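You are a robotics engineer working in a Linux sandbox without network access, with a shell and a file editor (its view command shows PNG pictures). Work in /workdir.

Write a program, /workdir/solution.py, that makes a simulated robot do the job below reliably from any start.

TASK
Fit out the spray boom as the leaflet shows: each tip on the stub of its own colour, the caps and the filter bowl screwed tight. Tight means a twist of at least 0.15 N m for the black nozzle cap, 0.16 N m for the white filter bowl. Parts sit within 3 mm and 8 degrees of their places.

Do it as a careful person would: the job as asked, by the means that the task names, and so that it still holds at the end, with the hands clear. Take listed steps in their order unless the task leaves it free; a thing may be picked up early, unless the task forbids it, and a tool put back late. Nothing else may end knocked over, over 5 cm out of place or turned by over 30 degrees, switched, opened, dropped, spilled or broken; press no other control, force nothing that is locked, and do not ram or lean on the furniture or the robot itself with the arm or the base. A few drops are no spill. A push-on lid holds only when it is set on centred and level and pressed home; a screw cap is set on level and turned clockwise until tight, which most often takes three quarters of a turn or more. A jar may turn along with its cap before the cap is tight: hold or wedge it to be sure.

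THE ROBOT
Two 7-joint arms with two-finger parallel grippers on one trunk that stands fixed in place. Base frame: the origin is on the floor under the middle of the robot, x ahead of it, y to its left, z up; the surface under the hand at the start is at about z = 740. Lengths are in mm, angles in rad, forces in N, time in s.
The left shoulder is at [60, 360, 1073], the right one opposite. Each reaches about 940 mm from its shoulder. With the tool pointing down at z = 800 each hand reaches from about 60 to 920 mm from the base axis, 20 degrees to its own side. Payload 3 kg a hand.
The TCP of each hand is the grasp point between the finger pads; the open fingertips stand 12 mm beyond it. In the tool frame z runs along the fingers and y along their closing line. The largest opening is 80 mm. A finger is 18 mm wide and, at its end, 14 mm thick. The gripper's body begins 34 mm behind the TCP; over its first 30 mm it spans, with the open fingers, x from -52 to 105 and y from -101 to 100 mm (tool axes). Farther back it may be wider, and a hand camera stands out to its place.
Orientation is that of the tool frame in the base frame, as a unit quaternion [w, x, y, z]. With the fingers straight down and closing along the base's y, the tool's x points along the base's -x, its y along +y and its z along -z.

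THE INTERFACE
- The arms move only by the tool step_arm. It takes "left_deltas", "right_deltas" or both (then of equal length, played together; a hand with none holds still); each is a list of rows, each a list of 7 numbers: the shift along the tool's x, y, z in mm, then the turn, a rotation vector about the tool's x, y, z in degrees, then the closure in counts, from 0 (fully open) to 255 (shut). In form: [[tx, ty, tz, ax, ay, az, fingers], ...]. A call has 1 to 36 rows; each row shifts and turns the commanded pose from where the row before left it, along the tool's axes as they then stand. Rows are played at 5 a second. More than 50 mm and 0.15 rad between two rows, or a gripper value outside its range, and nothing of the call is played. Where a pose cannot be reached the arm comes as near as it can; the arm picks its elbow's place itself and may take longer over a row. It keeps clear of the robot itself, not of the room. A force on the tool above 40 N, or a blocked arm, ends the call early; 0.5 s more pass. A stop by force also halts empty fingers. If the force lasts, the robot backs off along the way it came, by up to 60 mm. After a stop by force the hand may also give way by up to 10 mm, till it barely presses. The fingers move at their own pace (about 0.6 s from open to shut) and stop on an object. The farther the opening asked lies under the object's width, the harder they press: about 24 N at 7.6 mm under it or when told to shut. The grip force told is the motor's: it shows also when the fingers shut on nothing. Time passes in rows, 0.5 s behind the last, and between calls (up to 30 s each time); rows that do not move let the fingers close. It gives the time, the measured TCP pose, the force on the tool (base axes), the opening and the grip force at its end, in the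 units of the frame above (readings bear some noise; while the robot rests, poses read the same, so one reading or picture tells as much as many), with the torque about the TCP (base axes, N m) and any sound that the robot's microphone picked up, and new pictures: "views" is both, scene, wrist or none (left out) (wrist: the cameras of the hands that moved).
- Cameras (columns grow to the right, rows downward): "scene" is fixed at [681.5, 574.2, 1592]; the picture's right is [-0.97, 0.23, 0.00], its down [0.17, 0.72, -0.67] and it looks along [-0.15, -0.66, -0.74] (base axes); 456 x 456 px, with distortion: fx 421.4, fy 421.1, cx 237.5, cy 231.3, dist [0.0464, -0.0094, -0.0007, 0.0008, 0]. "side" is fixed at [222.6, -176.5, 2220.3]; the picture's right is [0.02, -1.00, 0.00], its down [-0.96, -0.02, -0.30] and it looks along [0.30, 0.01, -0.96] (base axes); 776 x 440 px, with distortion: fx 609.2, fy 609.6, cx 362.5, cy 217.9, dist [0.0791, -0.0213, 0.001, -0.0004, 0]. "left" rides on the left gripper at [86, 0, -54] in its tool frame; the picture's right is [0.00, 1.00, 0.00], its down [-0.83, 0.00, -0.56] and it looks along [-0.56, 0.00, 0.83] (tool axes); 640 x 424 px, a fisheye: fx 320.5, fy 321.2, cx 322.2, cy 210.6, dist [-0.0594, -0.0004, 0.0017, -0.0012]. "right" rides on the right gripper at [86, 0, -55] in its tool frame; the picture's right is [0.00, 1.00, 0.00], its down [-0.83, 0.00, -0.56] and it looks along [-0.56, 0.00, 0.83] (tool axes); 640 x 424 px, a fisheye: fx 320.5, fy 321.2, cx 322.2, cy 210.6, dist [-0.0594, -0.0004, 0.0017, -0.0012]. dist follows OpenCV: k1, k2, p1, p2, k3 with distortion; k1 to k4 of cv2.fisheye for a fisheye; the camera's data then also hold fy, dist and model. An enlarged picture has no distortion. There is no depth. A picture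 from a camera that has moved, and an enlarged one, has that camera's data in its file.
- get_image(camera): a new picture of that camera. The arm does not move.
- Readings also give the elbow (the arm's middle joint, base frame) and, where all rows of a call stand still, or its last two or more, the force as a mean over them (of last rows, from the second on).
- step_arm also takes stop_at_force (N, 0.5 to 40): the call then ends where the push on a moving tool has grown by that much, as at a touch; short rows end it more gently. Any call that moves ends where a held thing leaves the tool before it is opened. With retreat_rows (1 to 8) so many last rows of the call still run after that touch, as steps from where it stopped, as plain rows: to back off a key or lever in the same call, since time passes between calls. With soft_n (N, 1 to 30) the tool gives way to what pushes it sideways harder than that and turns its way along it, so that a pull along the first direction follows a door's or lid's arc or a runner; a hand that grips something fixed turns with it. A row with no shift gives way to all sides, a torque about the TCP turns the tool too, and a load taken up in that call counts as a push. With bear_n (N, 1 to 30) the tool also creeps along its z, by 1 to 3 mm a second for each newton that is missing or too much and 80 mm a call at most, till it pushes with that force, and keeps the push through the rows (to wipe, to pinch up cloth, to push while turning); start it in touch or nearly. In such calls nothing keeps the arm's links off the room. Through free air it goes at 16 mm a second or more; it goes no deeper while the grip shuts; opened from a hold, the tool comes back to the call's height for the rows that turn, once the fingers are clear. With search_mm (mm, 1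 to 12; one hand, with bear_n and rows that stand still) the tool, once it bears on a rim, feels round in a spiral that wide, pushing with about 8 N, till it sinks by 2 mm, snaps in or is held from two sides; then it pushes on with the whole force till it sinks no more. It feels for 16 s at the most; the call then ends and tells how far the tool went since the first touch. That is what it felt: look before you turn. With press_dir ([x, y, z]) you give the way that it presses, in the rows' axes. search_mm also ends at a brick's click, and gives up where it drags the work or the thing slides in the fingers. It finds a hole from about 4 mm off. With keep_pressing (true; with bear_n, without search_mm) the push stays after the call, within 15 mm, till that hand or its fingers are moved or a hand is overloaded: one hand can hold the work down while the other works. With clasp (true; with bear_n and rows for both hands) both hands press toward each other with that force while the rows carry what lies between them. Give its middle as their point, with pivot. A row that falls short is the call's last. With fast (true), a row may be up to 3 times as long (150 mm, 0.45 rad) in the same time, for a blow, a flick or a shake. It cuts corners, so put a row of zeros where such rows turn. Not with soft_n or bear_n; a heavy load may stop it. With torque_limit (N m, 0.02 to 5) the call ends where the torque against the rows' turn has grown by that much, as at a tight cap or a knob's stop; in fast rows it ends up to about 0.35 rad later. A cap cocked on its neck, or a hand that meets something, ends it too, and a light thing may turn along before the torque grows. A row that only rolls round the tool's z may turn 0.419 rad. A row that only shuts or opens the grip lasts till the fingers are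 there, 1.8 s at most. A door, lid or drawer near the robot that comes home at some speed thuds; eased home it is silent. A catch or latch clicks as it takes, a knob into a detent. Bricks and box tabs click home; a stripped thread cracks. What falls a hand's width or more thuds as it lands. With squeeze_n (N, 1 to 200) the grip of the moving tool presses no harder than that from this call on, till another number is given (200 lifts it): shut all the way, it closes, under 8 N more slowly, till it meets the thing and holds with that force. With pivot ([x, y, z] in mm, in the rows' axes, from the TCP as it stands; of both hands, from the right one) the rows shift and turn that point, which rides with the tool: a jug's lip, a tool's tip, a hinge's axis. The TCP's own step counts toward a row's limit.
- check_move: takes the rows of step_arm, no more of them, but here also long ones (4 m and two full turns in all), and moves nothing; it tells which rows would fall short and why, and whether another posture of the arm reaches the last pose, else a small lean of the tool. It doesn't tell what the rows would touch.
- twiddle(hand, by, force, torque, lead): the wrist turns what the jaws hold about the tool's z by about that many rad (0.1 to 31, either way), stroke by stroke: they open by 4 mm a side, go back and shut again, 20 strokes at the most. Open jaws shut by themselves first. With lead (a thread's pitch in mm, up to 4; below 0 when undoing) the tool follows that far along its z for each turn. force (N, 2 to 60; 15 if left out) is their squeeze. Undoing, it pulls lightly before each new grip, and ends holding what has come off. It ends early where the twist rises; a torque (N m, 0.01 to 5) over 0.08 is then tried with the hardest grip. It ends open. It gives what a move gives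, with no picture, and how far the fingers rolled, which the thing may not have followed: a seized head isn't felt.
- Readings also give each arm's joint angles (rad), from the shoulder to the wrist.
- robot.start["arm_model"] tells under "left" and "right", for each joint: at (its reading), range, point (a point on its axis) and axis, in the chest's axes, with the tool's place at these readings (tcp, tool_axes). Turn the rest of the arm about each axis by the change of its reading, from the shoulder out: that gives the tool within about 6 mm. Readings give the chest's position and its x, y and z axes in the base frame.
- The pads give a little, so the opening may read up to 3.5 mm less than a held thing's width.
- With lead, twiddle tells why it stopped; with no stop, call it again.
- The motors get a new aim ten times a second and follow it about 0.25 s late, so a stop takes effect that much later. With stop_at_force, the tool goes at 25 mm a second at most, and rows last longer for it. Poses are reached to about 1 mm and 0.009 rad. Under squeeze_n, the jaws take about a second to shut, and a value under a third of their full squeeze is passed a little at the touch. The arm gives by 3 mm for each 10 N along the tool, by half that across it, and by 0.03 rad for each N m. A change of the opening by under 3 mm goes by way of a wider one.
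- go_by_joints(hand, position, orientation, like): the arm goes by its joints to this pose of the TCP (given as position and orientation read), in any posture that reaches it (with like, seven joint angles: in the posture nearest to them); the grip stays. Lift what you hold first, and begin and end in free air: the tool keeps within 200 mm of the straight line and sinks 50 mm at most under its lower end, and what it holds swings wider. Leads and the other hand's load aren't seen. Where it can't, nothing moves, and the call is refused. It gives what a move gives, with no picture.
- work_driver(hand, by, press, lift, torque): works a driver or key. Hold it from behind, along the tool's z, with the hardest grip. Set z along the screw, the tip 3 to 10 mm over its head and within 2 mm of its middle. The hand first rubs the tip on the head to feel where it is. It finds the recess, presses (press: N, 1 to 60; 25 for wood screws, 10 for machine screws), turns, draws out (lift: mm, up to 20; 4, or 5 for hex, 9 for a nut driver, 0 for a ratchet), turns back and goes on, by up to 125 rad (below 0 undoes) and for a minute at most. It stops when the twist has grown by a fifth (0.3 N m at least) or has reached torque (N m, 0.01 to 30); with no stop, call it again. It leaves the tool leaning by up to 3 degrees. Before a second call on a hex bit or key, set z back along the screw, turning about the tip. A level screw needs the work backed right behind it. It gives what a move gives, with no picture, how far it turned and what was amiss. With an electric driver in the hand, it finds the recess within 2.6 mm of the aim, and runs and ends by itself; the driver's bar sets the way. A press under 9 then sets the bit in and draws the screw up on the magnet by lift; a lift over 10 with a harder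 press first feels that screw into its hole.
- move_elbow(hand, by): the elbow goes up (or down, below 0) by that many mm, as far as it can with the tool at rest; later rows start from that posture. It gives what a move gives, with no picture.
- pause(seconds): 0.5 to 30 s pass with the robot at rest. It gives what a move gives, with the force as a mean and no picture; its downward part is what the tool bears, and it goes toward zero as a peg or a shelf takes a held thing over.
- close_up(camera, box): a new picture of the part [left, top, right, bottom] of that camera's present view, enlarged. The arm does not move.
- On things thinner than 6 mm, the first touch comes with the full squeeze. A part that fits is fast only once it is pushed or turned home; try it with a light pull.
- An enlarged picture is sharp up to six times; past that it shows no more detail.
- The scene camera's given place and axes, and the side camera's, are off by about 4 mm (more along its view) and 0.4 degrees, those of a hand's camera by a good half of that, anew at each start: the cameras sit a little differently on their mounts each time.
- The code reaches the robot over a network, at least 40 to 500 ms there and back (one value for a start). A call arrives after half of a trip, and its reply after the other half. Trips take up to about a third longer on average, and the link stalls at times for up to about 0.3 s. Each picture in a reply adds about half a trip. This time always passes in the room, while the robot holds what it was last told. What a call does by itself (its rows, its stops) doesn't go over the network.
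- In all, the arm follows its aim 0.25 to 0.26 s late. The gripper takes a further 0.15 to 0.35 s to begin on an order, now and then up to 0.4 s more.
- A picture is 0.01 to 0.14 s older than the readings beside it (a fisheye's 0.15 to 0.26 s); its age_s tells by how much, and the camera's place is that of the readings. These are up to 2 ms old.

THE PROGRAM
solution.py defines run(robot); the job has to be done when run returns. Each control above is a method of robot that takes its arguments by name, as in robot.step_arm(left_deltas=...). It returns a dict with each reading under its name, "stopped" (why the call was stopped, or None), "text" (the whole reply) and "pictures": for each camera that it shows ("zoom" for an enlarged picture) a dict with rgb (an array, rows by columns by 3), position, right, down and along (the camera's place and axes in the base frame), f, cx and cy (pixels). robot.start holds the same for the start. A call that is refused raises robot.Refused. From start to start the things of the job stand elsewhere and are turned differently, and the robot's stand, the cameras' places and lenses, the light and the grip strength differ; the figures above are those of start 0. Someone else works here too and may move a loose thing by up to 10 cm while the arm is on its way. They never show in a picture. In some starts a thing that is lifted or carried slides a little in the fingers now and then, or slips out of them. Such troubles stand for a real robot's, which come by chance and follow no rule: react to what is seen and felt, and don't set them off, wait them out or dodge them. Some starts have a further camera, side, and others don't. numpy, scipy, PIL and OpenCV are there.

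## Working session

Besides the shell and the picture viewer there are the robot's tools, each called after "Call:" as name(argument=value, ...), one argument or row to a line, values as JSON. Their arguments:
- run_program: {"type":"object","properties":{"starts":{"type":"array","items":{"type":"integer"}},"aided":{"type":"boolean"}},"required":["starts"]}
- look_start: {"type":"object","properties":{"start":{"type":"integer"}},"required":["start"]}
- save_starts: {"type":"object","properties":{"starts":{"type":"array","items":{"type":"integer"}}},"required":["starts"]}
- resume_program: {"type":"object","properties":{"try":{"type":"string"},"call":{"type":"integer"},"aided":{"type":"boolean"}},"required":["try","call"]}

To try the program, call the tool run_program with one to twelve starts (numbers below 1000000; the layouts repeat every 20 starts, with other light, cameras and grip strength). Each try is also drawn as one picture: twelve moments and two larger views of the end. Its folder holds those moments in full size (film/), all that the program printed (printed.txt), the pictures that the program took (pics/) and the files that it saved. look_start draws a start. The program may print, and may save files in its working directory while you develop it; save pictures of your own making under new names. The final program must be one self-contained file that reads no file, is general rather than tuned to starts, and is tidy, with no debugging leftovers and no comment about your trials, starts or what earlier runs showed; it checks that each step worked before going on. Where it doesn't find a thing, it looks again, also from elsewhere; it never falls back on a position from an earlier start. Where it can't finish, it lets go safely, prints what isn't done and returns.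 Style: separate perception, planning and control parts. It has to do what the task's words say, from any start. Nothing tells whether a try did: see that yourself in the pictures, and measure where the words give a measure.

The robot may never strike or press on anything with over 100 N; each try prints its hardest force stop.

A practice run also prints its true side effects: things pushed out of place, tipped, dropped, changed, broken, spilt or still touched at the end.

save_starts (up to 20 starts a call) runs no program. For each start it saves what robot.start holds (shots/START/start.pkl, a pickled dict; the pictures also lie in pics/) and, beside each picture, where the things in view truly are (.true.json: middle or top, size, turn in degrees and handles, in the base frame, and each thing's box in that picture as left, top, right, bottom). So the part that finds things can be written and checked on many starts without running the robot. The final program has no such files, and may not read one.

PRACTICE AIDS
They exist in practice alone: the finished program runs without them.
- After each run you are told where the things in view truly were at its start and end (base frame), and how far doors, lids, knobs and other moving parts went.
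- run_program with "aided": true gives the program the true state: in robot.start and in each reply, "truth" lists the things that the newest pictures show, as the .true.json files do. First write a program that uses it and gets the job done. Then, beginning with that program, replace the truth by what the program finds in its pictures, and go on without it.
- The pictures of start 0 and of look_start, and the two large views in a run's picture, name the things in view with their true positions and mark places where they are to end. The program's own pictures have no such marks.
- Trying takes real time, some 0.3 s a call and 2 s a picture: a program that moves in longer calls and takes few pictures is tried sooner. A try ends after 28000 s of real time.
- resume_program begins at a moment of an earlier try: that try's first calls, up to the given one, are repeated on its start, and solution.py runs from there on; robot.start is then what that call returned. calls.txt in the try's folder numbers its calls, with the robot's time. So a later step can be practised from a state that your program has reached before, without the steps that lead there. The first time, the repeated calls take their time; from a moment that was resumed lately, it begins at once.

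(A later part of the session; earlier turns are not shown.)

Call:
run_program(
  starts=[60,61,63,64,65,68,69,71,72],
  aided=true,
)

```text
start 60: the program ran to its end; ended at 1789 s after 908 calls; force stops 0; side effects: none; picture: runs/030_start60/film.png
truly, at the start (base frame, mm): white nozzle strainer middle [556.0, 291.0, 753.0], turned -171.0 degrees; brass swirl core middle [674.0, 263.0, 766.0], turned -79.0 degrees; green nozzle tip middle [604.0, -283.0, 748.0], turned 124.0 degrees; white nozzle strainer middle [554.0, 104.0, 753.0], turned 9.0 degrees; brass swirl core middle [683.0, 218.0, 766.0], turned -79.0 degrees; yellow nozzle tip middle [588.0, -36.0, 748.0], turned 121.0 degrees; white nozzle strainer middle [484.0, 53.0, 753.0], turned -52.0 degrees; brass swirl core middle [692.0, 173.0, 766.0], turned -79.0 degrees; red nozzle tip middle [617.0, -617.0, 748.0], turned -71.0 degrees; white nozzle strainer middle [577.0, 144.0, 753.0], turned -161.0 degrees; brass swirl core middle [700.0, 128.0, 766.0], turned -79.0 degrees; blue nozzle tip middle [707.0, -299.0, 748.0], turned -74.0 degrees; orange filter screen middle [588.0, 36.0, 762.0], turned -105.0 degrees; black nozzle cap middle [727.0, -201.0, 751.0], turned 145.0 degrees; black nozzle cap middle [476.0, -402.0, 751.0], turned -101.0 degrees; black nozzle cap middle [866.0, -247.0, 751.0], turned -99.0 degrees
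truly, at the end (base frame, mm): white nozzle strainer middle [650.0, 55.0, 797.0], turned 170.0 degrees; brass swirl core middle [650.0, 56.0, 816.0], turned -94.0 degrees; green nozzle tip middle [650.0, 56.0, 824.0], turned 123.0 degrees; white nozzle strainer middle [650.0, -188.0, 797.0], turned 8.0 degrees; brass swirl core middle [650.0, -188.0, 816.0], turned -94.0 degrees; yellow nozzle tip middle [650.0, -32.0, 824.0], turned 136.0 degrees; white nozzle strainer middle [650.0, -275.0, 797.0], turned -84.0 degrees; brass swirl core middle [650.0, -32.0, 816.0], turned -95.0 degrees; red nozzle tip middle [650.0, -188.0, 824.0], turned -72.0 degrees; white nozzle strainer middle [650.0, -32.0, 797.0], turned -168.0 degrees; brass swirl core middle [650.0, -275.0, 816.0], turned 49.0 degrees; blue nozzle tip middle [650.0, -275.0, 824.0], turned -75.0 degrees; orange filter screen middle [650.0, -109.0, 814.0], turned -104.0 degrees; black nozzle cap middle [650.0, -32.0, 817.0], turned 163.0 degrees; black nozzle cap middle [650.0, -275.0, 817.0], turned -116.0 degrees; black nozzle cap middle [650.0, 55.0, 817.0], turned -115.0 degrees
908 The boom is fitted out
end 908 calls 157 pics 1789 s 1678 real 146 cpu 313 MB

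start 61: the program ran to its end; ended at 1366 s after 832 calls; force stops 0; side effects: none; picture: runs/030_start61/film.png
truly, at the start (base frame, mm): white nozzle strainer middle [706.0, 213.0, 753.0], turned 171.0 degrees; brass swirl core middle [588.0, 356.0, 766.0], turned -103.0 degrees; green nozzle tip middle [549.0, -156.0, 748.0], turned 171.0 degrees; white nozzle strainer middle [424.0, 272.0, 753.0], turned 136.0 degrees; brass swirl core middle [578.0, 311.0, 766.0], turned -103.0 degrees; yellow nozzle tip middle [648.0, -494.0, 748.0], turned 6.0 degrees; white nozzle strainer middle [734.0, -140.0, 753.0], turned -20.0 degrees; brass swirl core middle [568.0, 266.0, 766.0], turned -103.0 degrees; red nozzle tip middle [493.0, -316.0, 748.0], turned 148.0 degrees; white nozzle strainer middle [744.0, 243.0, 753.0], turned 29.0 degrees; brass swirl core middle [558.0, 222.0, 766.0], turned -103.0 degrees; blue nozzle tip middle [772.0, -257.0, 748.0], turned -133.0 degrees; orange filter screen middle [650.0, -25.0, 762.0], turned -123.0 degrees; black nozzle cap middle [688.0, -138.0, 751.0], turned 18.0 degrees; black nozzle cap middle [782.0, -369.0, 751.0], turned -26.0 degrees; black nozzle cap middle [665.0, -341.0, 751.0], turned -40.0 degrees
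truly, at the end (base frame, mm): white nozzle strainer middle [600.0, 18.0, 797.0], turned 8.0 degrees; brass swirl core middle [600.0, 105.0, 816.0], turned -120.0 degrees; green nozzle tip middle [600.0, 106.0, 825.0], turned -174.0 degrees; white nozzle strainer middle [600.0, -138.0, 797.0], turned 122.0 degrees; brass swirl core middle [600.0, 18.0, 816.0], turned -117.0 degrees; yellow nozzle tip middle [599.0, 18.0, 825.0], turned 21.0 degrees; white nozzle strainer middle [600.0, -225.0, 797.0], turned -12.0 degrees; brass swirl core middle [600.0, -138.0, 816.0], turned -99.0 degrees; red nozzle tip middle [601.0, -138.0, 825.0], turned 148.0 degrees; white nozzle strainer middle [600.0, 105.0, 797.0], turned 11.0 degrees; brass swirl core middle [600.0, -225.0, 816.0], turned -130.0 degrees; blue nozzle tip middle [576.0, -222.0, 748.0], turned -15.0 degrees; orange filter screen middle [650.0, -25.0, 762.0], turned -123.0 degrees; black nozzle cap middle [688.0, -138.0, 751.0], turned 18.0 degrees; black nozzle cap middle [782.0, -369.0, 751.0], turned -26.0 degrees; black nozzle cap middle [665.0, -341.0, 751.0], turned -40.0 degrees
831 Stopped: too many things went wrong
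end 832 calls 187 pics 1366 s 1445 real 235 cpu 321 MB

start 63: the program ran to its end; ended at 5792 s after 3779 calls; force stops 0; side effects: none; picture: runs/030_start63/film.png
truly, at the start (base frame, mm): white nozzle strainer middle [631.0, 121.0, 753.0], turned -88.0 degrees; brass swirl core middle [815.0, 253.0, 766.0], turned -76.0 degrees; green nozzle tip middle [777.0, -466.0, 748.0], turned 150.0 degrees; white nozzle strainer middle [735.0, 357.0, 753.0], turned -69.0 degrees; brass swirl core middle [826.0, 209.0, 766.0], turned -76.0 degrees; yellow nozzle tip middle [615.0, -137.0, 748.0], turned 128.0 degrees; white nozzle strainer middle [751.0, 296.0, 753.0], turned -124.0 degrees; brass swirl core middle [837.0, 164.0, 766.0], turned -76.0 degrees; red nozzle tip middle [596.0, -226.0, 748.0], turned 124.0 degrees; white nozzle strainer middle [858.0, -135.0, 753.0], turned -18.0 degrees; brass swirl core middle [849.0, 119.0, 766.0], turned -76.0 degrees; blue nozzle tip middle [785.0, -388.0, 748.0], turned -151.0 degrees; orange filter screen middle [768.0, -60.0, 762.0], turned -142.0 degrees; black nozzle cap middle [768.0, -12.0, 751.0], turned 2.0 degrees; black nozzle cap middle [770.0, -214.0, 751.0], turned 56.0 degrees; black nozzle cap middle [779.0, -288.0, 751.0], turned 48.0 degrees
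truly, at the end (base frame, mm): white nozzle strainer middle [700.0, -138.0, 797.0], turned -100.0 degrees; brass swirl core middle [700.0, 105.0, 816.0], turned -76.0 degrees; green nozzle tip middle [700.0, 105.0, 825.0], turned 164.0 degrees; white nozzle strainer middle [700.0, 106.0, 797.0], turned -74.0 degrees; brass swirl core middle [700.0, 18.0, 816.0], turned -95.0 degrees; yellow nozzle tip middle [700.0, 18.0, 825.0], turned 144.0 degrees; white nozzle strainer middle [700.0, 18.0, 797.0], turned -145.0 degrees; brass swirl core middle [700.0, -225.0, 816.0], turned -116.0 degrees; red nozzle tip middle [700.0, -138.0, 825.0], turned 123.0 degrees; white nozzle strainer middle [700.0, -225.0, 797.0], turned -39.0 degrees; brass swirl core middle [700.0, -138.0, 816.0], turned -75.0 degrees; blue nozzle tip middle [777.0, -284.0, 770.0], turned -146.0 degrees; orange filter screen middle [768.0, -60.0, 762.0], turned -142.0 degrees; black nozzle cap middle [769.0, -11.0, 751.0], turned 1.0 degrees; black nozzle cap middle [770.0, -214.0, 751.0], turned 56.0 degrees; black nozzle cap middle [779.0, -288.0, 751.0], turned 48.0 degrees
3778 Stopped: too many things went wrong
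end 3779 calls 1043 pics 5792 s 5302 real 685 cpu 310 MB

start 64: the program ran to its end; ended at 1900 s after 955 calls; force stops 0; side effects: none; picture: runs/030_start64/film.png
truly, at the start (base frame, mm): white nozzle strainer middle [407.0, 133.0, 753.0], turned 62.0 degrees; brass swirl core middle [739.0, 323.0, 766.0], turned -104.0 degrees; green nozzle tip middle [522.0, -340.0, 748.0], turned -54.0 degrees; white nozzle strainer middle [479.0, 328.0, 753.0], turned -173.0 degrees; brass swirl core middle [728.0, 278.0, 766.0], turned -104.0 degrees; yellow nozzle tip middle [496.0, -7.0, 748.0], turned -127.0 degrees; white nozzle strainer middle [632.0, 158.0, 753.0], turned 91.0 degrees; brass swirl core middle [717.0, 233.0, 766.0], turned -104.0 degrees; red nozzle tip middle [791.0, -263.0, 748.0], turned 14.0 degrees; white nozzle strainer middle [701.0, -68.0, 753.0], turned 111.0 degrees; brass swirl core middle [705.0, 189.0, 766.0], turned -104.0 degrees; blue nozzle tip middle [491.0, -210.0, 748.0], turned -78.0 degrees; orange filter screen middle [805.0, -66.0, 762.0], turned -15.0 degrees; black nozzle cap middle [770.0, -426.0, 751.0], turned -172.0 degrees; black nozzle cap middle [684.0, -224.0, 751.0], turned -123.0 degrees; black nozzle cap middle [653.0, 50.0, 751.0], turned 9.0 degrees
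truly, at the end (base frame, mm): white nozzle strainer middle [600.0, -138.0, 797.0], turned 51.0 degrees; brass swirl core middle [600.0, -137.0, 816.0], turned 174.0 degrees; green nozzle tip middle [599.0, 105.0, 824.0], turned -63.0 degrees; white nozzle strainer middle [600.0, 105.0, 797.0], turned 168.0 degrees; brass swirl core middle [600.0, -224.0, 816.0], turned -132.0 degrees; yellow nozzle tip middle [601.0, 18.0, 824.0], turned -96.0 degrees; white nozzle strainer middle [600.0, 18.0, 797.0], turned 79.0 degrees; brass swirl core middle [600.0, 105.0, 816.0], turned -90.0 degrees; red nozzle tip middle [600.0, -138.0, 824.0], turned 14.0 degrees; white nozzle strainer middle [600.0, -225.0, 797.0], turned 120.0 degrees; brass swirl core middle [600.0, 18.0, 816.0], turned -104.0 degrees; blue nozzle tip middle [601.0, -224.0, 824.0], turned -78.0 degrees; orange filter screen middle [600.0, -60.0, 814.0], turned -14.0 degrees; black nozzle cap middle [600.0, -225.0, 817.0], turned 146.0 degrees; black nozzle cap middle [600.0, -138.0, 817.0], turned -105.0 degrees; black nozzle cap middle [600.0, 105.0, 817.0], turned 9.0 degrees
955 The boom is fitted out
end 955 calls 154 pics 1900 s 1727 real 148 cpu 303 MB

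start 65: the program ran to its end; ended at 1954 s after 928 calls; force stops 0; side effects: none; picture: runs/030_start65/film.png
truly, at the start (base frame, mm): white nozzle strainer middle [639.0, 270.0, 753.0], turned -114.0 degrees; brass swirl core middle [713.0, 307.0, 766.0], turned -98.0 degrees; green nozzle tip middle [480.0, -385.0, 748.0], turned -67.0 degrees; white nozzle strainer middle [621.0, 120.0, 753.0], turned 54.0 degrees; brass swirl core middle [707.0, 261.0, 766.0], turned -98.0 degrees; yellow nozzle tip middle [551.0, -82.0, 748.0], turned 43.0 degrees; white nozzle strainer middle [504.0, -99.0, 753.0], turned 48.0 degrees; brass swirl core middle [701.0, 215.0, 766.0], turned -98.0 degrees; red nozzle tip middle [559.0, -312.0, 748.0], turned -7.0 degrees; white nozzle strainer middle [672.0, -5.0, 753.0], turned -162.0 degrees; brass swirl core middle [695.0, 170.0, 766.0], turned -98.0 degrees; blue nozzle tip middle [748.0, -554.0, 748.0], turned 164.0 degrees; orange filter screen middle [492.0, 17.0, 762.0], turned -87.0 degrees; black nozzle cap middle [729.0, -486.0, 751.0], turned 89.0 degrees; black nozzle cap middle [687.0, -179.0, 751.0], turned -106.0 degrees; black nozzle cap middle [653.0, -374.0, 751.0], turned -137.0 degrees
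truly, at the end (base frame, mm): white nozzle strainer middle [600.0, 55.0, 797.0], turned -45.0 degrees; brass swirl core middle [600.0, 55.0, 816.0], turned -112.0 degrees; green nozzle tip middle [600.0, 55.0, 824.0], turned -52.0 degrees; white nozzle strainer middle [600.0, -32.0, 797.0], turned 38.0 degrees; brass swirl core middle [600.0, -32.0, 816.0], turned -98.0 degrees; yellow nozzle tip middle [600.0, -32.0, 824.0], turned 58.0 degrees; white nozzle strainer middle [600.0, -188.0, 797.0], turned 51.0 degrees; brass swirl core middle [600.0, -188.0, 816.0], turned -97.0 degrees; red nozzle tip middle [600.0, -188.0, 824.0], turned -8.0 degrees; white nozzle strainer middle [600.0, -275.0, 797.0], turned -156.0 degrees; brass swirl core middle [600.0, -275.0, 816.0], turned -16.0 degrees; blue nozzle tip middle [600.0, -275.0, 824.0], turned -140.0 degrees; orange filter screen middle [600.0, -110.0, 814.0], turned -101.0 degrees; black nozzle cap middle [600.0, -275.0, 817.0], turned 72.0 degrees; black nozzle cap middle [600.0, 55.0, 817.0], turned -177.0 degrees; black nozzle cap middle [600.0, -188.0, 817.0], turned -150.0 degrees
928 The boom is fitted out
end 928 calls 175 pics 1953 s 1751 real 133 cpu 305 MB

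start 68: the program ran to its end; ended at 2192 s after 1028 calls; force stops 1, the hardest at 40 N; side effects: none; picture: runs/030_start68/film.png
truly, at the start (base frame, mm): white nozzle strainer middle [566.0, 30.0, 753.0], turned 112.0 degrees; brass swirl core middle [680.0, 121.0, 766.0], turned -81.0 degrees; green nozzle tip middle [584.0, -456.0, 748.0], turned -96.0 degrees; white nozzle strainer middle [469.0, 62.0, 753.0], turned -10.0 degrees; brass swirl core middle [687.0, 75.0, 766.0], turned -81.0 degrees; yellow nozzle tip middle [792.0, -694.0, 748.0], turned -66.0 degrees; white nozzle strainer middle [671.0, -249.0, 753.0], turned -55.0 degrees; brass swirl core middle [694.0, 30.0, 766.0], turned -81.0 degrees; red nozzle tip middle [621.0, -594.0, 760.0], turned 160.0 degrees; white nozzle strainer middle [495.0, -275.0, 753.0], turned -16.0 degrees; brass swirl core middle [701.0, -16.0, 766.0], turned -81.0 degrees; blue nozzle tip middle [483.0, -568.0, 748.0], turned -102.0 degrees; orange filter screen middle [448.0, -87.0, 762.0], turned 89.0 degrees; black nozzle cap middle [731.0, -656.0, 751.0], turned 29.0 degrees; black nozzle cap middle [768.0, -543.0, 751.0], turned 70.0 degrees; black nozzle cap middle [470.0, -504.0, 751.0], turned -54.0 degrees
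truly, at the end (base frame, mm): white nozzle strainer middle [600.0, -95.0, 797.0], turned 117.0 degrees; brass swirl core middle [600.0, -95.0, 816.0], turned 33.0 degrees; green nozzle tip middle [600.0, -95.0, 824.0], turned -61.0 degrees; white nozzle strainer middle [600.0, -182.0, 797.0], turned -3.0 degrees; brass swirl core middle [600.0, -182.0, 816.0], turned -82.0 degrees; yellow nozzle tip middle [600.0, -182.0, 824.0], turned 75.0 degrees; white nozzle strainer middle [600.0, -338.0, 797.0], turned -72.0 degrees; brass swirl core middle [600.0, -338.0, 816.0], turned -97.0 degrees; red nozzle tip middle [600.0, -338.0, 824.0], turned 175.0 degrees; white nozzle strainer middle [600.0, -425.0, 797.0], turned -32.0 degrees; brass swirl core middle [600.0, -425.0, 816.0], turned -96.0 degrees; blue nozzle tip middle [601.0, -425.0, 824.0], turned -87.0 degrees; orange filter screen middle [600.0, -260.0, 814.0], turned 143.0 degrees; black nozzle cap middle [600.0, -425.0, 817.0], turned 32.0 degrees; black nozzle cap middle [600.0, -182.0, 817.0], turned 64.0 degrees; black nozzle cap middle [600.0, -338.0, 817.0], turned -68.0 degrees
1028 The boom is fitted out
end 1028 calls 206 pics 2192 s 2054 real 293 cpu 306 MB

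start 69: the program ran to its end; ended at 2066 s after 936 calls; force stops 0; side effects: none; picture: runs/030_start69/film.png
truly, at the start (base frame, mm): white nozzle strainer middle [733.0, 46.0, 753.0], turned 167.0 degrees; brass swirl core middle [581.0, 380.0, 766.0], turned -84.0 degrees; green nozzle tip middle [670.0, -508.0, 748.0], turned -71.0 degrees; white nozzle strainer middle [438.0, -32.0, 753.0], turned -10.0 degrees; brass swirl core middle [585.0, 334.0, 766.0], turned -84.0 degrees; yellow nozzle tip middle [508.0, -99.0, 748.0], turned 82.0 degrees; white nozzle strainer middle [652.0, 130.0, 753.0], turned 122.0 degrees; brass swirl core middle [590.0, 288.0, 766.0], turned -84.0 degrees; red nozzle tip middle [789.0, -400.0, 748.0], turned 179.0 degrees; white nozzle strainer middle [458.0, 33.0, 753.0], turned 61.0 degrees; brass swirl core middle [594.0, 242.0, 766.0], turned -84.0 degrees; blue nozzle tip middle [524.0, -36.0, 748.0], turned 99.0 degrees; orange filter screen middle [759.0, 213.0, 762.0], turned 102.0 degrees; black nozzle cap middle [756.0, -534.0, 751.0], turned 80.0 degrees; black nozzle cap middle [749.0, -327.0, 751.0], turned -37.0 degrees; black nozzle cap middle [658.0, -27.0, 751.0], turned 139.0 degrees
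truly, at the end (base frame, mm): white nozzle strainer middle [600.0, 18.0, 797.0], turned 164.0 degrees; brass swirl core middle [600.0, 105.0, 816.0], turned -99.0 degrees; green nozzle tip middle [600.0, 105.0, 824.0], turned -57.0 degrees; white nozzle strainer middle [600.0, -225.0, 797.0], turned -11.0 degrees; brass swirl core middle [600.0, -225.0, 816.0], turned 176.0 degrees; yellow nozzle tip middle [600.0, 18.0, 824.0], turned 81.0 degrees; white nozzle strainer middle [600.0, 105.0, 797.0], turned 123.0 degrees; brass swirl core middle [600.0, -138.0, 816.0], turned -97.0 degrees; red nozzle tip middle [600.0, -138.0, 824.0], turned 177.0 degrees; white nozzle strainer middle [600.0, -138.0, 797.0], turned 58.0 degrees; brass swirl core middle [600.0, 18.0, 816.0], turned -99.0 degrees; blue nozzle tip middle [601.0, -225.0, 824.0], turned 96.0 degrees; orange filter screen middle [600.0, -60.0, 814.0], turned 88.0 degrees; black nozzle cap middle [600.0, -225.0, 817.0], turned 67.0 degrees; black nozzle cap middle [600.0, -138.0, 817.0], turned -58.0 degrees; black nozzle cap middle [600.0, 18.0, 817.0], turned 109.0 degrees
936 The boom is fitted out
end 936 calls 164 pics 2066 s 1851 real 205 cpu 309 MB

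start 71: the program ran to its end; ended at 914 s after 664 calls; force stops 0; side effects: none; picture: runs/030_start71/film.png
truly, at the start (base frame, mm): white nozzle strainer middle [751.0, 88.0, 753.0], turned -86.0 degrees; brass swirl core middle [464.0, 239.0, 766.0], turned -81.0 degrees; green nozzle tip middle [475.0, -481.0, 748.0], turned -4.0 degrees; white nozzle strainer middle [528.0, -35.0, 753.0], turned -48.0 degrees; brass swirl core middle [471.0, 193.0, 766.0], turned -81.0 degrees; yellow nozzle tip middle [532.0, -589.0, 748.0], turned 177.0 degrees; white nozzle strainer middle [715.0, -58.0, 753.0], turned -160.0 degrees; brass swirl core middle [478.0, 148.0, 766.0], turned -81.0 degrees; red nozzle tip middle [649.0, -635.0, 748.0], turned -38.0 degrees; white nozzle strainer middle [484.0, -213.0, 753.0], turned -153.0 degrees; brass swirl core middle [486.0, 102.0, 766.0], turned -81.0 degrees; blue nozzle tip middle [608.0, -388.0, 748.0], turned -174.0 degrees; orange filter screen middle [666.0, 319.0, 762.0], turned -1.0 degrees; black nozzle cap middle [679.0, -555.0, 751.0], turned -141.0 degrees; black nozzle cap middle [466.0, -145.0, 751.0], turned 157.0 degrees; black nozzle cap middle [669.0, -435.0, 751.0], turned 163.0 degrees
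truly, at the end (base frame, mm): white nozzle strainer middle [600.0, 5.0, 797.0], turned -100.0 degrees; brass swirl core middle [600.0, 5.0, 816.0], turned -98.0 degrees; green nozzle tip middle [600.0, 5.0, 825.0], turned 10.0 degrees; white nozzle strainer middle [600.0, -82.0, 797.0], turned -11.0 degrees; brass swirl core middle [600.0, -82.0, 816.0], turned -126.0 degrees; yellow nozzle tip middle [526.0, -267.0, 748.0], turned -4.0 degrees; white nozzle strainer middle [600.0, -238.0, 797.0], turned -124.0 degrees; brass swirl core middle [600.0, -238.0, 816.0], turned -84.0 degrees; red nozzle tip middle [599.0, -238.0, 825.0], turned -23.0 degrees; white nozzle strainer middle [600.0, -325.0, 797.0], turned -150.0 degrees; brass swirl core middle [600.0, -325.0, 816.0], turned -94.0 degrees; blue nozzle tip middle [577.0, -343.0, 748.0], turned 30.0 degrees; orange filter screen middle [666.0, 319.0, 762.0], turned -1.0 degrees; black nozzle cap middle [679.0, -555.0, 751.0], turned -141.0 degrees; black nozzle cap middle [466.0, -145.0, 751.0], turned 157.0 degrees; black nozzle cap middle [669.0, -435.0, 751.0], turned 163.0 degrees
662 Stopped: too many things went wrong
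end 664 calls 128 pics 914 s 996 real 125 cpu 319 MB

start 72: the program ran to its end; ended at 2097 s after 1084 calls; force stops 0; side effects: none; picture: runs/030_start72/film.png
truly, at the start (base frame, mm): white nozzle strainer middle [827.0, 120.0, 753.0], turned -90.0 degrees; brass swirl core middle [603.0, 344.0, 766.0], turned -91.0 degrees; green nozzle tip middle [825.0, -471.0, 748.0], turned -137.0 degrees; white nozzle strainer middle [792.0, 61.0, 753.0], turned 11.0 degrees; brass swirl core middle [603.0, 298.0, 766.0], turned -91.0 degrees; yellow nozzle tip middle [545.0, -515.0, 748.0], turned 119.0 degrees; white nozzle strainer middle [782.0, 160.0, 753.0], turned 175.0 degrees; brass swirl core middle [602.0, 252.0, 766.0], turned -91.0 degrees; red nozzle tip middle [581.0, -315.0, 748.0], turned 83.0 degrees; white nozzle strainer middle [747.0, -77.0, 753.0], turned -102.0 degrees; brass swirl core middle [601.0, 206.0, 766.0], turned -91.0 degrees; blue nozzle tip middle [745.0, -560.0, 748.0], turned -179.0 degrees; orange filter screen middle [787.0, -146.0, 762.0], turned 155.0 degrees; black nozzle cap middle [724.0, -281.0, 751.0], turned 3.0 degrees; black nozzle cap middle [818.0, -233.0, 751.0], turned -159.0 degrees; black nozzle cap middle [832.0, -358.0, 751.0], turned 145.0 degrees
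truly, at the end (base frame, mm): white nozzle strainer middle [650.0, -188.0, 797.0], turned -105.0 degrees; brass swirl core middle [650.0, 55.0, 816.0], turned -98.0 degrees; green nozzle tip middle [651.0, 55.0, 824.0], turned -122.0 degrees; white nozzle strainer middle [650.0, -32.0, 797.0], turned -6.0 degrees; brass swirl core middle [650.0, -32.0, 816.0], turned -110.0 degrees; yellow nozzle tip middle [650.0, -32.0, 824.0], turned 136.0 degrees; white nozzle strainer middle [650.0, 55.0, 797.0], turned 169.0 degrees; brass swirl core middle [650.0, -188.0, 816.0], turned -105.0 degrees; red nozzle tip middle [650.0, -188.0, 824.0], turned 83.0 degrees; white nozzle strainer middle [650.0, -275.0, 797.0], turned -101.0 degrees; brass swirl core middle [650.0, -275.0, 816.0], turned -29.0 degrees; blue nozzle tip middle [650.0, -275.0, 824.0], turned 177.0 degrees; orange filter screen middle [650.0, -110.0, 814.0], turned -97.0 degrees; black nozzle cap middle [650.0, 55.0, 817.0], turned 36.0 degrees; black nozzle cap middle [650.0, -32.0, 817.0], turned -159.0 degrees; black nozzle cap middle [650.0, -188.0, 817.0], turned -140.0 degrees
1084 The boom is fitted out
end 1084 calls 177 pics 2097 s 1848 real 155 cpu 308 MB
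```

```bash
cd /workdir; ls; ls runs | tail -20; wc -l src/*; python3 dev/summ.py runs/030_start* | uniq -c | cut -c1-190 | sed 's/^ *1 //' | head -220
```

```text
dev
pics
runs
shots
solution.py
src
src_bak_023
src_bak_026
start0
027_start41
027_start42
027_start46
027_start47
027_start50
027_start53
027_start55
027_start57
027_start59
028_start42
029_start41
030_start60
030_start61
030_start63
030_start64
030_start65
030_start68
030_start69
030_start71
030_start72
  337 src/a_things.py
  455 src/b_perception.py
  527 src/c_planning.py
  191 src/d_control.py
  423 src/e_job.py
 1933 total
== runs/030_start60 [ 908 p157   1789s  1678r] e calib 0 sight 0.59/1.0 held 0.29/1.1 OK
   tw 9.9T 6.8T 7.6T 8.1T 6.8T | str -33.1..-32.3 cor -6.2..-5.6 tip -0.7..0.7 cap -9.8 scr -9.9..-9.9 bowl -11.9
     190 ## TEST DROP strainer [ 649.3 -275.6  863.4]
     190 ## Trouble: the strainer has left the fingers
     193 ## unwound right [ 480.4 -150.2 1000.1] yaw -0 tilt -0 [ 0.28 -0.14  0.18  2.43  0.03  0.85  0.44]
     239 ## TEST DROP strainer [ 642.3 -275.3  892.6]
     239 ## Trouble: the strainer has left the fingers
     242 ## unwound right [ 480.7 -149.8 1000.1] yaw 0 tilt 0 [ 0.27 -0.14  0.19  2.42  0.04  0.85  0.44]
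     290 ## The core catches on the green socket
     295 ## The core catches on the green socket
     305 ## The core catches on the green socket
     336 ## TEST DROP core [671.8 131.9 878.6]
     336 ## Trouble: the core has left the fingers
     340 ## unwound left [479.8 149.9 999.8] yaw 0 tilt 0 [ 0.3  -0.14  0.16  2.43  0.03  0.85  0.45]
     400 ## TEST DROP core [ 649.4 -275.4  878.1]
     400 ## Trouble: the core has left the fingers
     403 ## unwound right [ 479.5 -150.  1000.1] yaw 0 tilt 0 [ 0.26 -0.14  0.2   2.43  0.03  0.85  0.44]
     411 plan right RELAY pick [ 748.8 -311.3  756.2] yaw 7 tilt -14 op 27 place [462.8 -94.5 760.1] yaw 20 tilt 52
     440 stop step_arm stopped in row 9 (right hand): the held thing left the tool; the commanded pose is now the measured one [[0.4, 0.2, -0.6], [1.1, 0.0, -1
     440 ## Trouble: the core has left the fingers
     443 ## unwound right [ 480.3 -150.2 1000.1] yaw 0 tilt 0 [ 0.28 -0.14  0.18  2.42  0.03  0.86  0.44]
     451 plan right RELAY pick [ 498.4 -134.5  756.9] yaw -12 tilt 49 op 27 place [452.7 -98.2 757.3] yaw 20 tilt -32
     480 ## unwound right [ 479.9 -150.1 1000.6] yaw -0 tilt 0 [ 0.31 -0.14  0.15  2.43  0.03  0.85  0.44]
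     484 ## The core catches on the blue socket
     589 ## The green tip catches on the green socket
     790 ## The screen catches on the filter socket
     819 ## TEST DROP bowl [ 725.8 -405.6  902. ]
     819 ## Trouble: the bowl has left the fingers
     822 ## unwound right [ 479.7 -150.1  999.9] yaw 0 tilt -0 [ 0.27 -0.14  0.19  2.43  0.03  0.85  0.44]
     830 plan right RELAY pick [ 693.2 -482.9  764.1] yaw 24 tilt -33 op 56 place [460.8  25.9 765.1] yaw 60 tilt 54
     845 ## Trouble: the bowl is not clear in the fingers
     848 ## unwound right [ 479.8 -149.5 1000. ] yaw 0 tilt 0 [ 0.2  -0.14  0.27  2.43  0.05  0.86  0.42]
     859 ## The bowl is not where it was
== runs/030_start61 [ 832 p187   1366s  1445r] e calib 0 sight 0.47/1.0 held 0.54/1.1 FAILED
   tw  | str -32.7..-32.2 cor -6.2..-6.0 tip -0.4..0.8
     183 ## TEST DROP strainer [599.9 105.1 863.3]
     183 ## Trouble: the strainer has left the fingers
     186 ## unwound left [ 480.1  150.2 1000.4] yaw 0 tilt 0 [ 0.23 -0.14  0.23  2.43  0.04  0.86  0.43]
     189 ## Looking for: strainer
     274 ## drag strainer [629.54 103.45 746.45] lean 83 dir 98
     276 ## Drawing the strainer into the open
     285 ## Looking for: strainer
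     344 ## drag strainer [635.98 109.37 746.45] lean 83 dir 106
     348 ## Drawing the strainer into the open
     364 ## drag strainer [672.92 118.63 746.45] lean 83 dir 108
     366 ## Drawing the strainer into the open
     382 ## drag strainer [711.42 129.92 746.45] lean 83 dir 109
     384 ## Drawing the strainer into the open
     401 plan left RELAY pick [747.5 151.2 757.2] yaw -72 tilt -29 op 28 place [437.6  64.  762.8] yaw -40 tilt 54
     481 ## The core catches on the yellow socket
     511 ## The core catches on the red socket
     539 ## Trouble: the fingers did not get hold of the core
     542 ## unwound right [ 479.6 -149.9 1000.2] yaw 0 tilt 0 [ 0.38 -0.14  0.08  2.43  0.02  0.85  0.45]
     545 ## The core is not where it was
     609 ## TEST DROP blue tip [ 643.3 -232.2  843.6]
     609 ## Trouble: the blue tip has left the fingers
     612 ## unwound right [ 480.1 -150.5 1000. ] yaw -0 tilt -0 [ 0.27 -0.14  0.19  2.43  0.04  0.85  0.44]
     665 plan right RELAY pick [ 740.1 -275.7  756.7] yaw -49 tilt 20 op 33 place [ 424.7 -111.9  757.4] yaw 20 tilt 51
     685 plan right RELAY pick [ 417.6 -114.8  757.2] yaw 22 tilt -29 op 33 place [432.7  34.3 756.9] yaw 60 tilt 50
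     690 ## Trouble: the fingers did not get hold of the blue tip
     694 ## unwound right [ 480.  -150.4 1000.4] yaw 0 tilt 0 [ 0.34 -0.14  0.13  2.43  0.02  0.85  0.44]
     699 plan right RELAY pick [ 417.9 -114.6  756.7] yaw 22 tilt -19 op 33 place [431.4  32.1 758. ] yaw 60 tilt 51
     725 ## TEST DROP blue tip [ 601.1 -225.2  850.7]
     725 ## Trouble: the blue tip has left the fingers
     728 ## unwound right [ 479.7 -150.2 1000. ] yaw 0 tilt -0 [ 0.29 -0.14  0.17  2.43  0.03  0.85  0.44]
     735 ## drag blue tip [ 579.67 -194.93  756.65] lean 0 dir 0
     737 ## Drawing the blue tip into the open
     753 ## drag blue tip [ 586.64 -195.98  756.65] lean 0 dir 0
     755 ## Drawing the blue tip into the open
     768 ## drag blue tip [ 576.13 -222.36  748.59] lean 121 dir -130
     768 ## Trouble: there is no way to take the blue tip
     771 ## unwound right [ 479.9 -150.   999.9] yaw -0 tilt -0 [ 0.32 -0.14  0.15  2.43  0.03  0.85  0.45]
     775 ## drag blue tip [ 575.98 -222.35  748.59] lean 121 dir -130
     775 ## Trouble: there is no way to take the blue tip
     778 ## unwound right [ 479.6 -149.8 1000.2] yaw -0 tilt -0 [ 0.3  -0.14  0.16  2.43  0.03  0.85  0.45]
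     782 ## drag blue tip [ 576.1  -222.39  748.59] lean 121 dir -130
     782 ## Trouble: there is no way to take the blue tip
     785 ## unwound right [ 479.7 -149.6  999.6] yaw -0 tilt -0 [ 0.29 -0.14  0.17  2.43  0.03  0.85  0.44]
     789 ## drag blue tip [ 576.06 -222.39  748.59] lean 121 dir -130
     789 ## Trouble: there is no way to take the blue tip
     792 ## unwound right [ 480.3 -150.   999.5] yaw -0 tilt -0 [ 0.28 -0.14  0.18  2.43  0.03  0.85  0.44]
     796 ## drag blue tip [ 576.21 -222.47  748.59] lean 121 dir -130
     796 ## Trouble: there is no way to take the blue tip
     799 ## unwound right [ 480.1 -150.2  999.8] yaw -0 tilt -0 [ 0.27 -0.14  0.19  2.43  0.03  0.85  0.44]
     803 ## drag blue tip [ 576.41 -222.21  748.59] lean 121 dir -130
     803 ## Trouble: there is no way to take the blue tip
     806 ## unwound right [ 480.3 -149.9 1000.5] yaw -0 tilt -0 [ 0.26 -0.14  0.2   2.42  0.04  0.86  0.44]
     810 ## drag blue tip [ 576.15 -222.25  748.59] lean 121 dir -130
     810 ## Trouble: there is no way to take the blue tip
     813 ## unwound right [ 479.9 -149.5  999.5] yaw -0 tilt -0 [ 0.25 -0.14  0.21  2.43  0.04  0.85  0.44]
     817 ## drag blue tip [ 576.31 -222.16  748.59] lean 121 dir -130
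     817 ## Trouble: there is no way to take the blue tip
     820 ## unwound right [ 480. -150. 1000.] yaw -0 tilt -0 [ 0.24 -0.14  0.22  2.43  0.04  0.85  0.44]
     824 ## drag blue tip [ 576.1  -222.36  748.59] lean 121 dir -130
     824 ## Trouble: there is no way to take the blue tip
     827 ## unwound right [ 480.3 -149.9 1000.4] yaw -0 tilt -0 [ 0.27 -0.14  0.19  2.42  0.03  0.86  0.44]
     831 ## drag blue tip [ 576.37 -222.27  748.59] lean 121 dir -130
     831 ## Trouble: there is no way to take the blue tip
     831 ## Stopped: too many things went wrong
== runs/030_start63 [3779 p1043   5792s  5302r]  calib 0 sight -1.38/10.4 held 0.56/0.9 FAILED
   tw  | str -32.6..-32.4 cor -6.5..-5.7 tip -0.2..-0.0
     209 ## The strainer is not where it was
     216 ## drag strainer [ 806.53 -215.86  746.45] lean 83 dir -121
     218 ## Drawing the strainer into the open
     235 plan right RELAY pick [ 830.7 -238.2  757.2] yaw 59 tilt -29 op 28 place [497.5 -59.7 762.8] yaw 40 tilt 54
     337 ## TEST DROP core [716.1 -99.6 850. ]
     337 ## Trouble: the core has left the fingers
     340 ## unwound left [480.1 149.5 999.7] yaw 0 tilt 0 [ 0.29 -0.14  0.17  2.43  0.03  0.85  0.44]
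     379 ## drag core [743.29 -83.95 746.6 ] lean 90 dir -47
     381 ## Drawing the core into the open
     394 ## drag core [748.08 -89.95 746.6 ] lean 90 dir -46
     395 ## Drawing the core into the open
     443 ## TEST DROP red tip [ 596.  -226.2  874.6]
     443 ## Trouble: the red tip has left the fingers
     446 ## unwound right [ 479.8 -149.8 1000.1] yaw 0 tilt 0 [ 0.17 -0.14  0.29  2.43  0.05  0.85  0.42]
     462 ## TEST DROP red tip [ 666.9 -165.9  841.6]
     462 ## Trouble: the red tip has left the fingers
     465 ## unwound right [ 480.2 -149.8 1000.1] yaw -0 tilt 0 [ 0.22 -0.14  0.24  2.42  0.04  0.86  0.44]
     513 ## TEST DROP blue tip [ 733.2 -291.3  837.9]
     513 ## Trouble: the blue tip has left the fingers
     516 ## unwound right [ 479.8 -149.4 1000. ] yaw -0 tilt -0 [ 0.16 -0.14  0.3   2.43  0.05  0.85  0.43]
     562 ## TEST DROP blue tip [ 699.6 -225.1  852.9]
     562 ## Trouble: the blue tip has left the fingers
     565 ## unwound right [ 480.1 -150.   999.7] yaw -0 tilt -0 [ 0.26 -0.14  0.2   2.43  0.04  0.85  0.43]
     568 ## Looking for: blue tip
     634 ## The blue tip is not where it was
     637 sight False right blue tip [ 782.15 -279.49  748.65] lean 0 dir 0 score 0.73 ERR [  5.15   4.51 -21.35] tilt 0 known 7
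     640 ## The blue tip is not where it was
     643 sight False right blue tip [ 787.33 -284.79  748.65] lean 0 dir 0 score 0.62 ERR [ 10.33  -0.79 -21.35] tilt 0 known 7
     646 ## The blue tip is not where it was
     649 sight False right blue tip [ 786.54 -284.09  748.65] lean 0 dir 0 score 0.51 ERR [  9.54  -0.09 -21.35] tilt 0 known 7
     649 ## Looking for: blue tip
     713 ## The blue tip is not where it was
     716 ## Looking for: blue tip
     809 ## The blue tip is not where it was
     812 ## Looking for: blue tip
     878 ## The blue tip is not where it was
     881 sight False right blue tip [ 782.36 -279.82  748.65] lean 0 dir 0 score 0.33 ERR [  5.36   4.18 -21.35] tilt 0 known 5
     881 ## Looking for: blue tip
     890 ## unwound left [ 480.2  150.  1000.1] yaw 0 tilt -0 [ 0.29 -0.14  0.18  2.43  0.03  0.85  0.44]
     933 ## unwound right [ 479.7 -150.2 1000.2] yaw 0 tilt -0 [ 0.21 -0.14  0.25  2.43  0.04  0.85  0.43]
     951 ## Looking for: blue tip
     1015 ## The blue tip is not where it was
     1018 ## Looking for: blue tip
     1083 ## The blue tip is not where it was
     1086 ## Looking for: blue tip
     1152 ## The blue tip is not where it was
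     1155 sight False right blue tip [ 782.63 -279.38  748.65] lean 0 dir 0 score 0.21 ERR [  5.63   4.62 -21.35] tilt 0 known 6
     1155 ## Looking for: blue tip
     1218 ## The blue tip is not where it was
     1221 ## Looking for: blue tip
     1231 ## unwound left [ 479.8  149.6 1000.2] yaw -0 tilt -0 [ 0.29 -0.14  0.18  2.43  0.03  0.85  0.44]
     1289 ## The blue tip is not where it was
     1292 sight False right blue tip [ 782.12 -279.55  748.65] lean 0 dir 0 score 0.12 ERR [  5.12   4.45 -21.35] tilt 0 known 6
     1292 ## Looking for: blue tip
     1356 ## The blue tip is not where it was
     1359 ## Looking for: blue tip
     1424 ## The blue tip is not where it was
     1427 sight False right blue tip [ 782.19 -279.36  748.65] lean 0 dir 0 score 0.04 ERR [  5.19   4.64 -21.35] tilt 0 known 5
     1427 ## Looking for: blue tip
     1492 ## The blue tip is not where it was
     1495 ## Looking for: blue tip
     1507 ## unwound left [ 480.2  149.6 1000. ] yaw -0 tilt 0 [ 0.29 -0.14  0.17  2.43  0.03  0.85  0.44]
     1568 ## The blue tip is not where it was
     1571 sight False right blue tip [ 782.35 -279.33  748.65] lean 0 dir 0 score -0.09 ERR [  5.35   4.67 -21.35] tilt 0 known 6
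     1571 ## Looking for: blue tip
     1633 ## The blue tip is not where it was
     1636 ## Looking for: blue tip
     1702 ## The blue tip is not where it was
     1705 sight False right blue tip [ 782.35 -279.41  748.65] lean 0 dir 0 score -0.17 ERR [  5.35   4.59 -21.35] tilt 0 known 6
     1705 ## Looking for: blue tip
     1768 ## The blue tip is not where it was
     1771 ## Looking for: blue tip
     1781 ## unwound left [ 480.   150.2 1000.4] yaw 0 tilt -0 [ 0.23 -0.14  0.23  2.43  0.04  0.85  0.43]
     1842 ## The blue tip is not where it was
     1845 sight False right blue tip [ 782.09 -279.39  748.65] lean 0 dir 0 score -0.26 ERR [  5.09   4.61 -21.35] tilt 0 known 6
     1845 ## Looking for: blue tip
     1910 ## The blue tip is not where it was
     1913 ## Looking for: blue tip
     1982 ## The blue tip is not where it was
     1985 ## Looking for: blue tip
     2048 ## Looking for: blue tip
     2114 ## The blue tip is not where it was
     2117 ## Looking for: blue tip
     2126 ## unwound left [ 479.8  149.9 1000.2] yaw 0 tilt 0 [ 0.3  -0.14  0.17  2.43  0.03  0.85  0.45]
     2184 ## The blue tip is not where it was
     2187 sight False right blue tip [ 782.21 -279.51  748.65] lean 0 dir 0 score -0.37 ERR [  5.21   4.49 -21.35] tilt 0 known 6
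     2187 ## Looking for: blue tip
     2247 ## Looking for: blue tip
     2311 ## The blue tip is not where it was
     2314 ## Looking for: blue tip
     2378 ## The blue tip is not where it was
     2381 sight False right blue tip [ 782.1  -279.17  748.65] lean 0 dir 0 score -0.48 ERR [  5.1    4.83 -21.35] tilt 0 known 6
     2381 ## Looking for: blue tip
     2454 ## The blue tip is not where it was
     2457 ## Looking for: blue tip
     2466 ## unwound left [ 479.8  149.5 1000.4] yaw 0 tilt -0 [ 0.29 -0.14  0.18  2.43  0.03  0.85  0.44]
     2521 ## The blue tip is not where it was
     2525 sight False right blue tip [ 782.14 -279.57  748.65] lean 0 dir 0 score -0.57 ERR [  5.14   4.43 -21.35] tilt 0 known 5
     2525 ## Looking for: blue tip
     2594 ## The blue tip is not where it was
     2597 ## Looking for: blue tip
     2660 ## The blue tip is not where it was
     2663 sight False right blue tip [ 782.43 -279.41  748.65] lean 0 dir 0 score -0.67 ERR [  5.43   4.59 -21.35] tilt 0 known 6
     2663 ## Looking for: blue tip
     2732 ## The blue tip is not where it was
     2735 ## Looking for: blue tip
     2745 ## unwound left [ 479.7  149.5 1000.3] yaw -0 tilt 0 [ 0.28 -0.14  0.19  2.42  0.03  0.86  0.44]
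     2802 ## The blue tip is not where it was
     2805 sight False right blue tip [ 782.14 -279.22  748.65] lean 0 dir 0 score -0.77 ERR [  5.14   4.78 -21.35] tilt 0 known 6
     2805 ## Looking for: blue tip
     2873 ## The blue tip is not where it was
     2876 ## Looking for: blue tip
     2940 ## The blue tip is not where it was
     2943 sight False right blue tip [ 782.15 -279.49  748.65] lean 0 dir 0 score -0.88 ERR [  5.15   4.51 -21.35] tilt 0 known 5
     2943 ## Looking for: blue tip
     3006 ## Looking for: blue tip
     3048 ## unwound right [ 479.8 -149.6 1000.3] yaw -0 tilt -0 [ 0.15 -0.15  0.31  2.43  0.06  0.85  0.42]
     3077 ## The blue tip is not where it was
     3080 ## Looking for: blue tip
```

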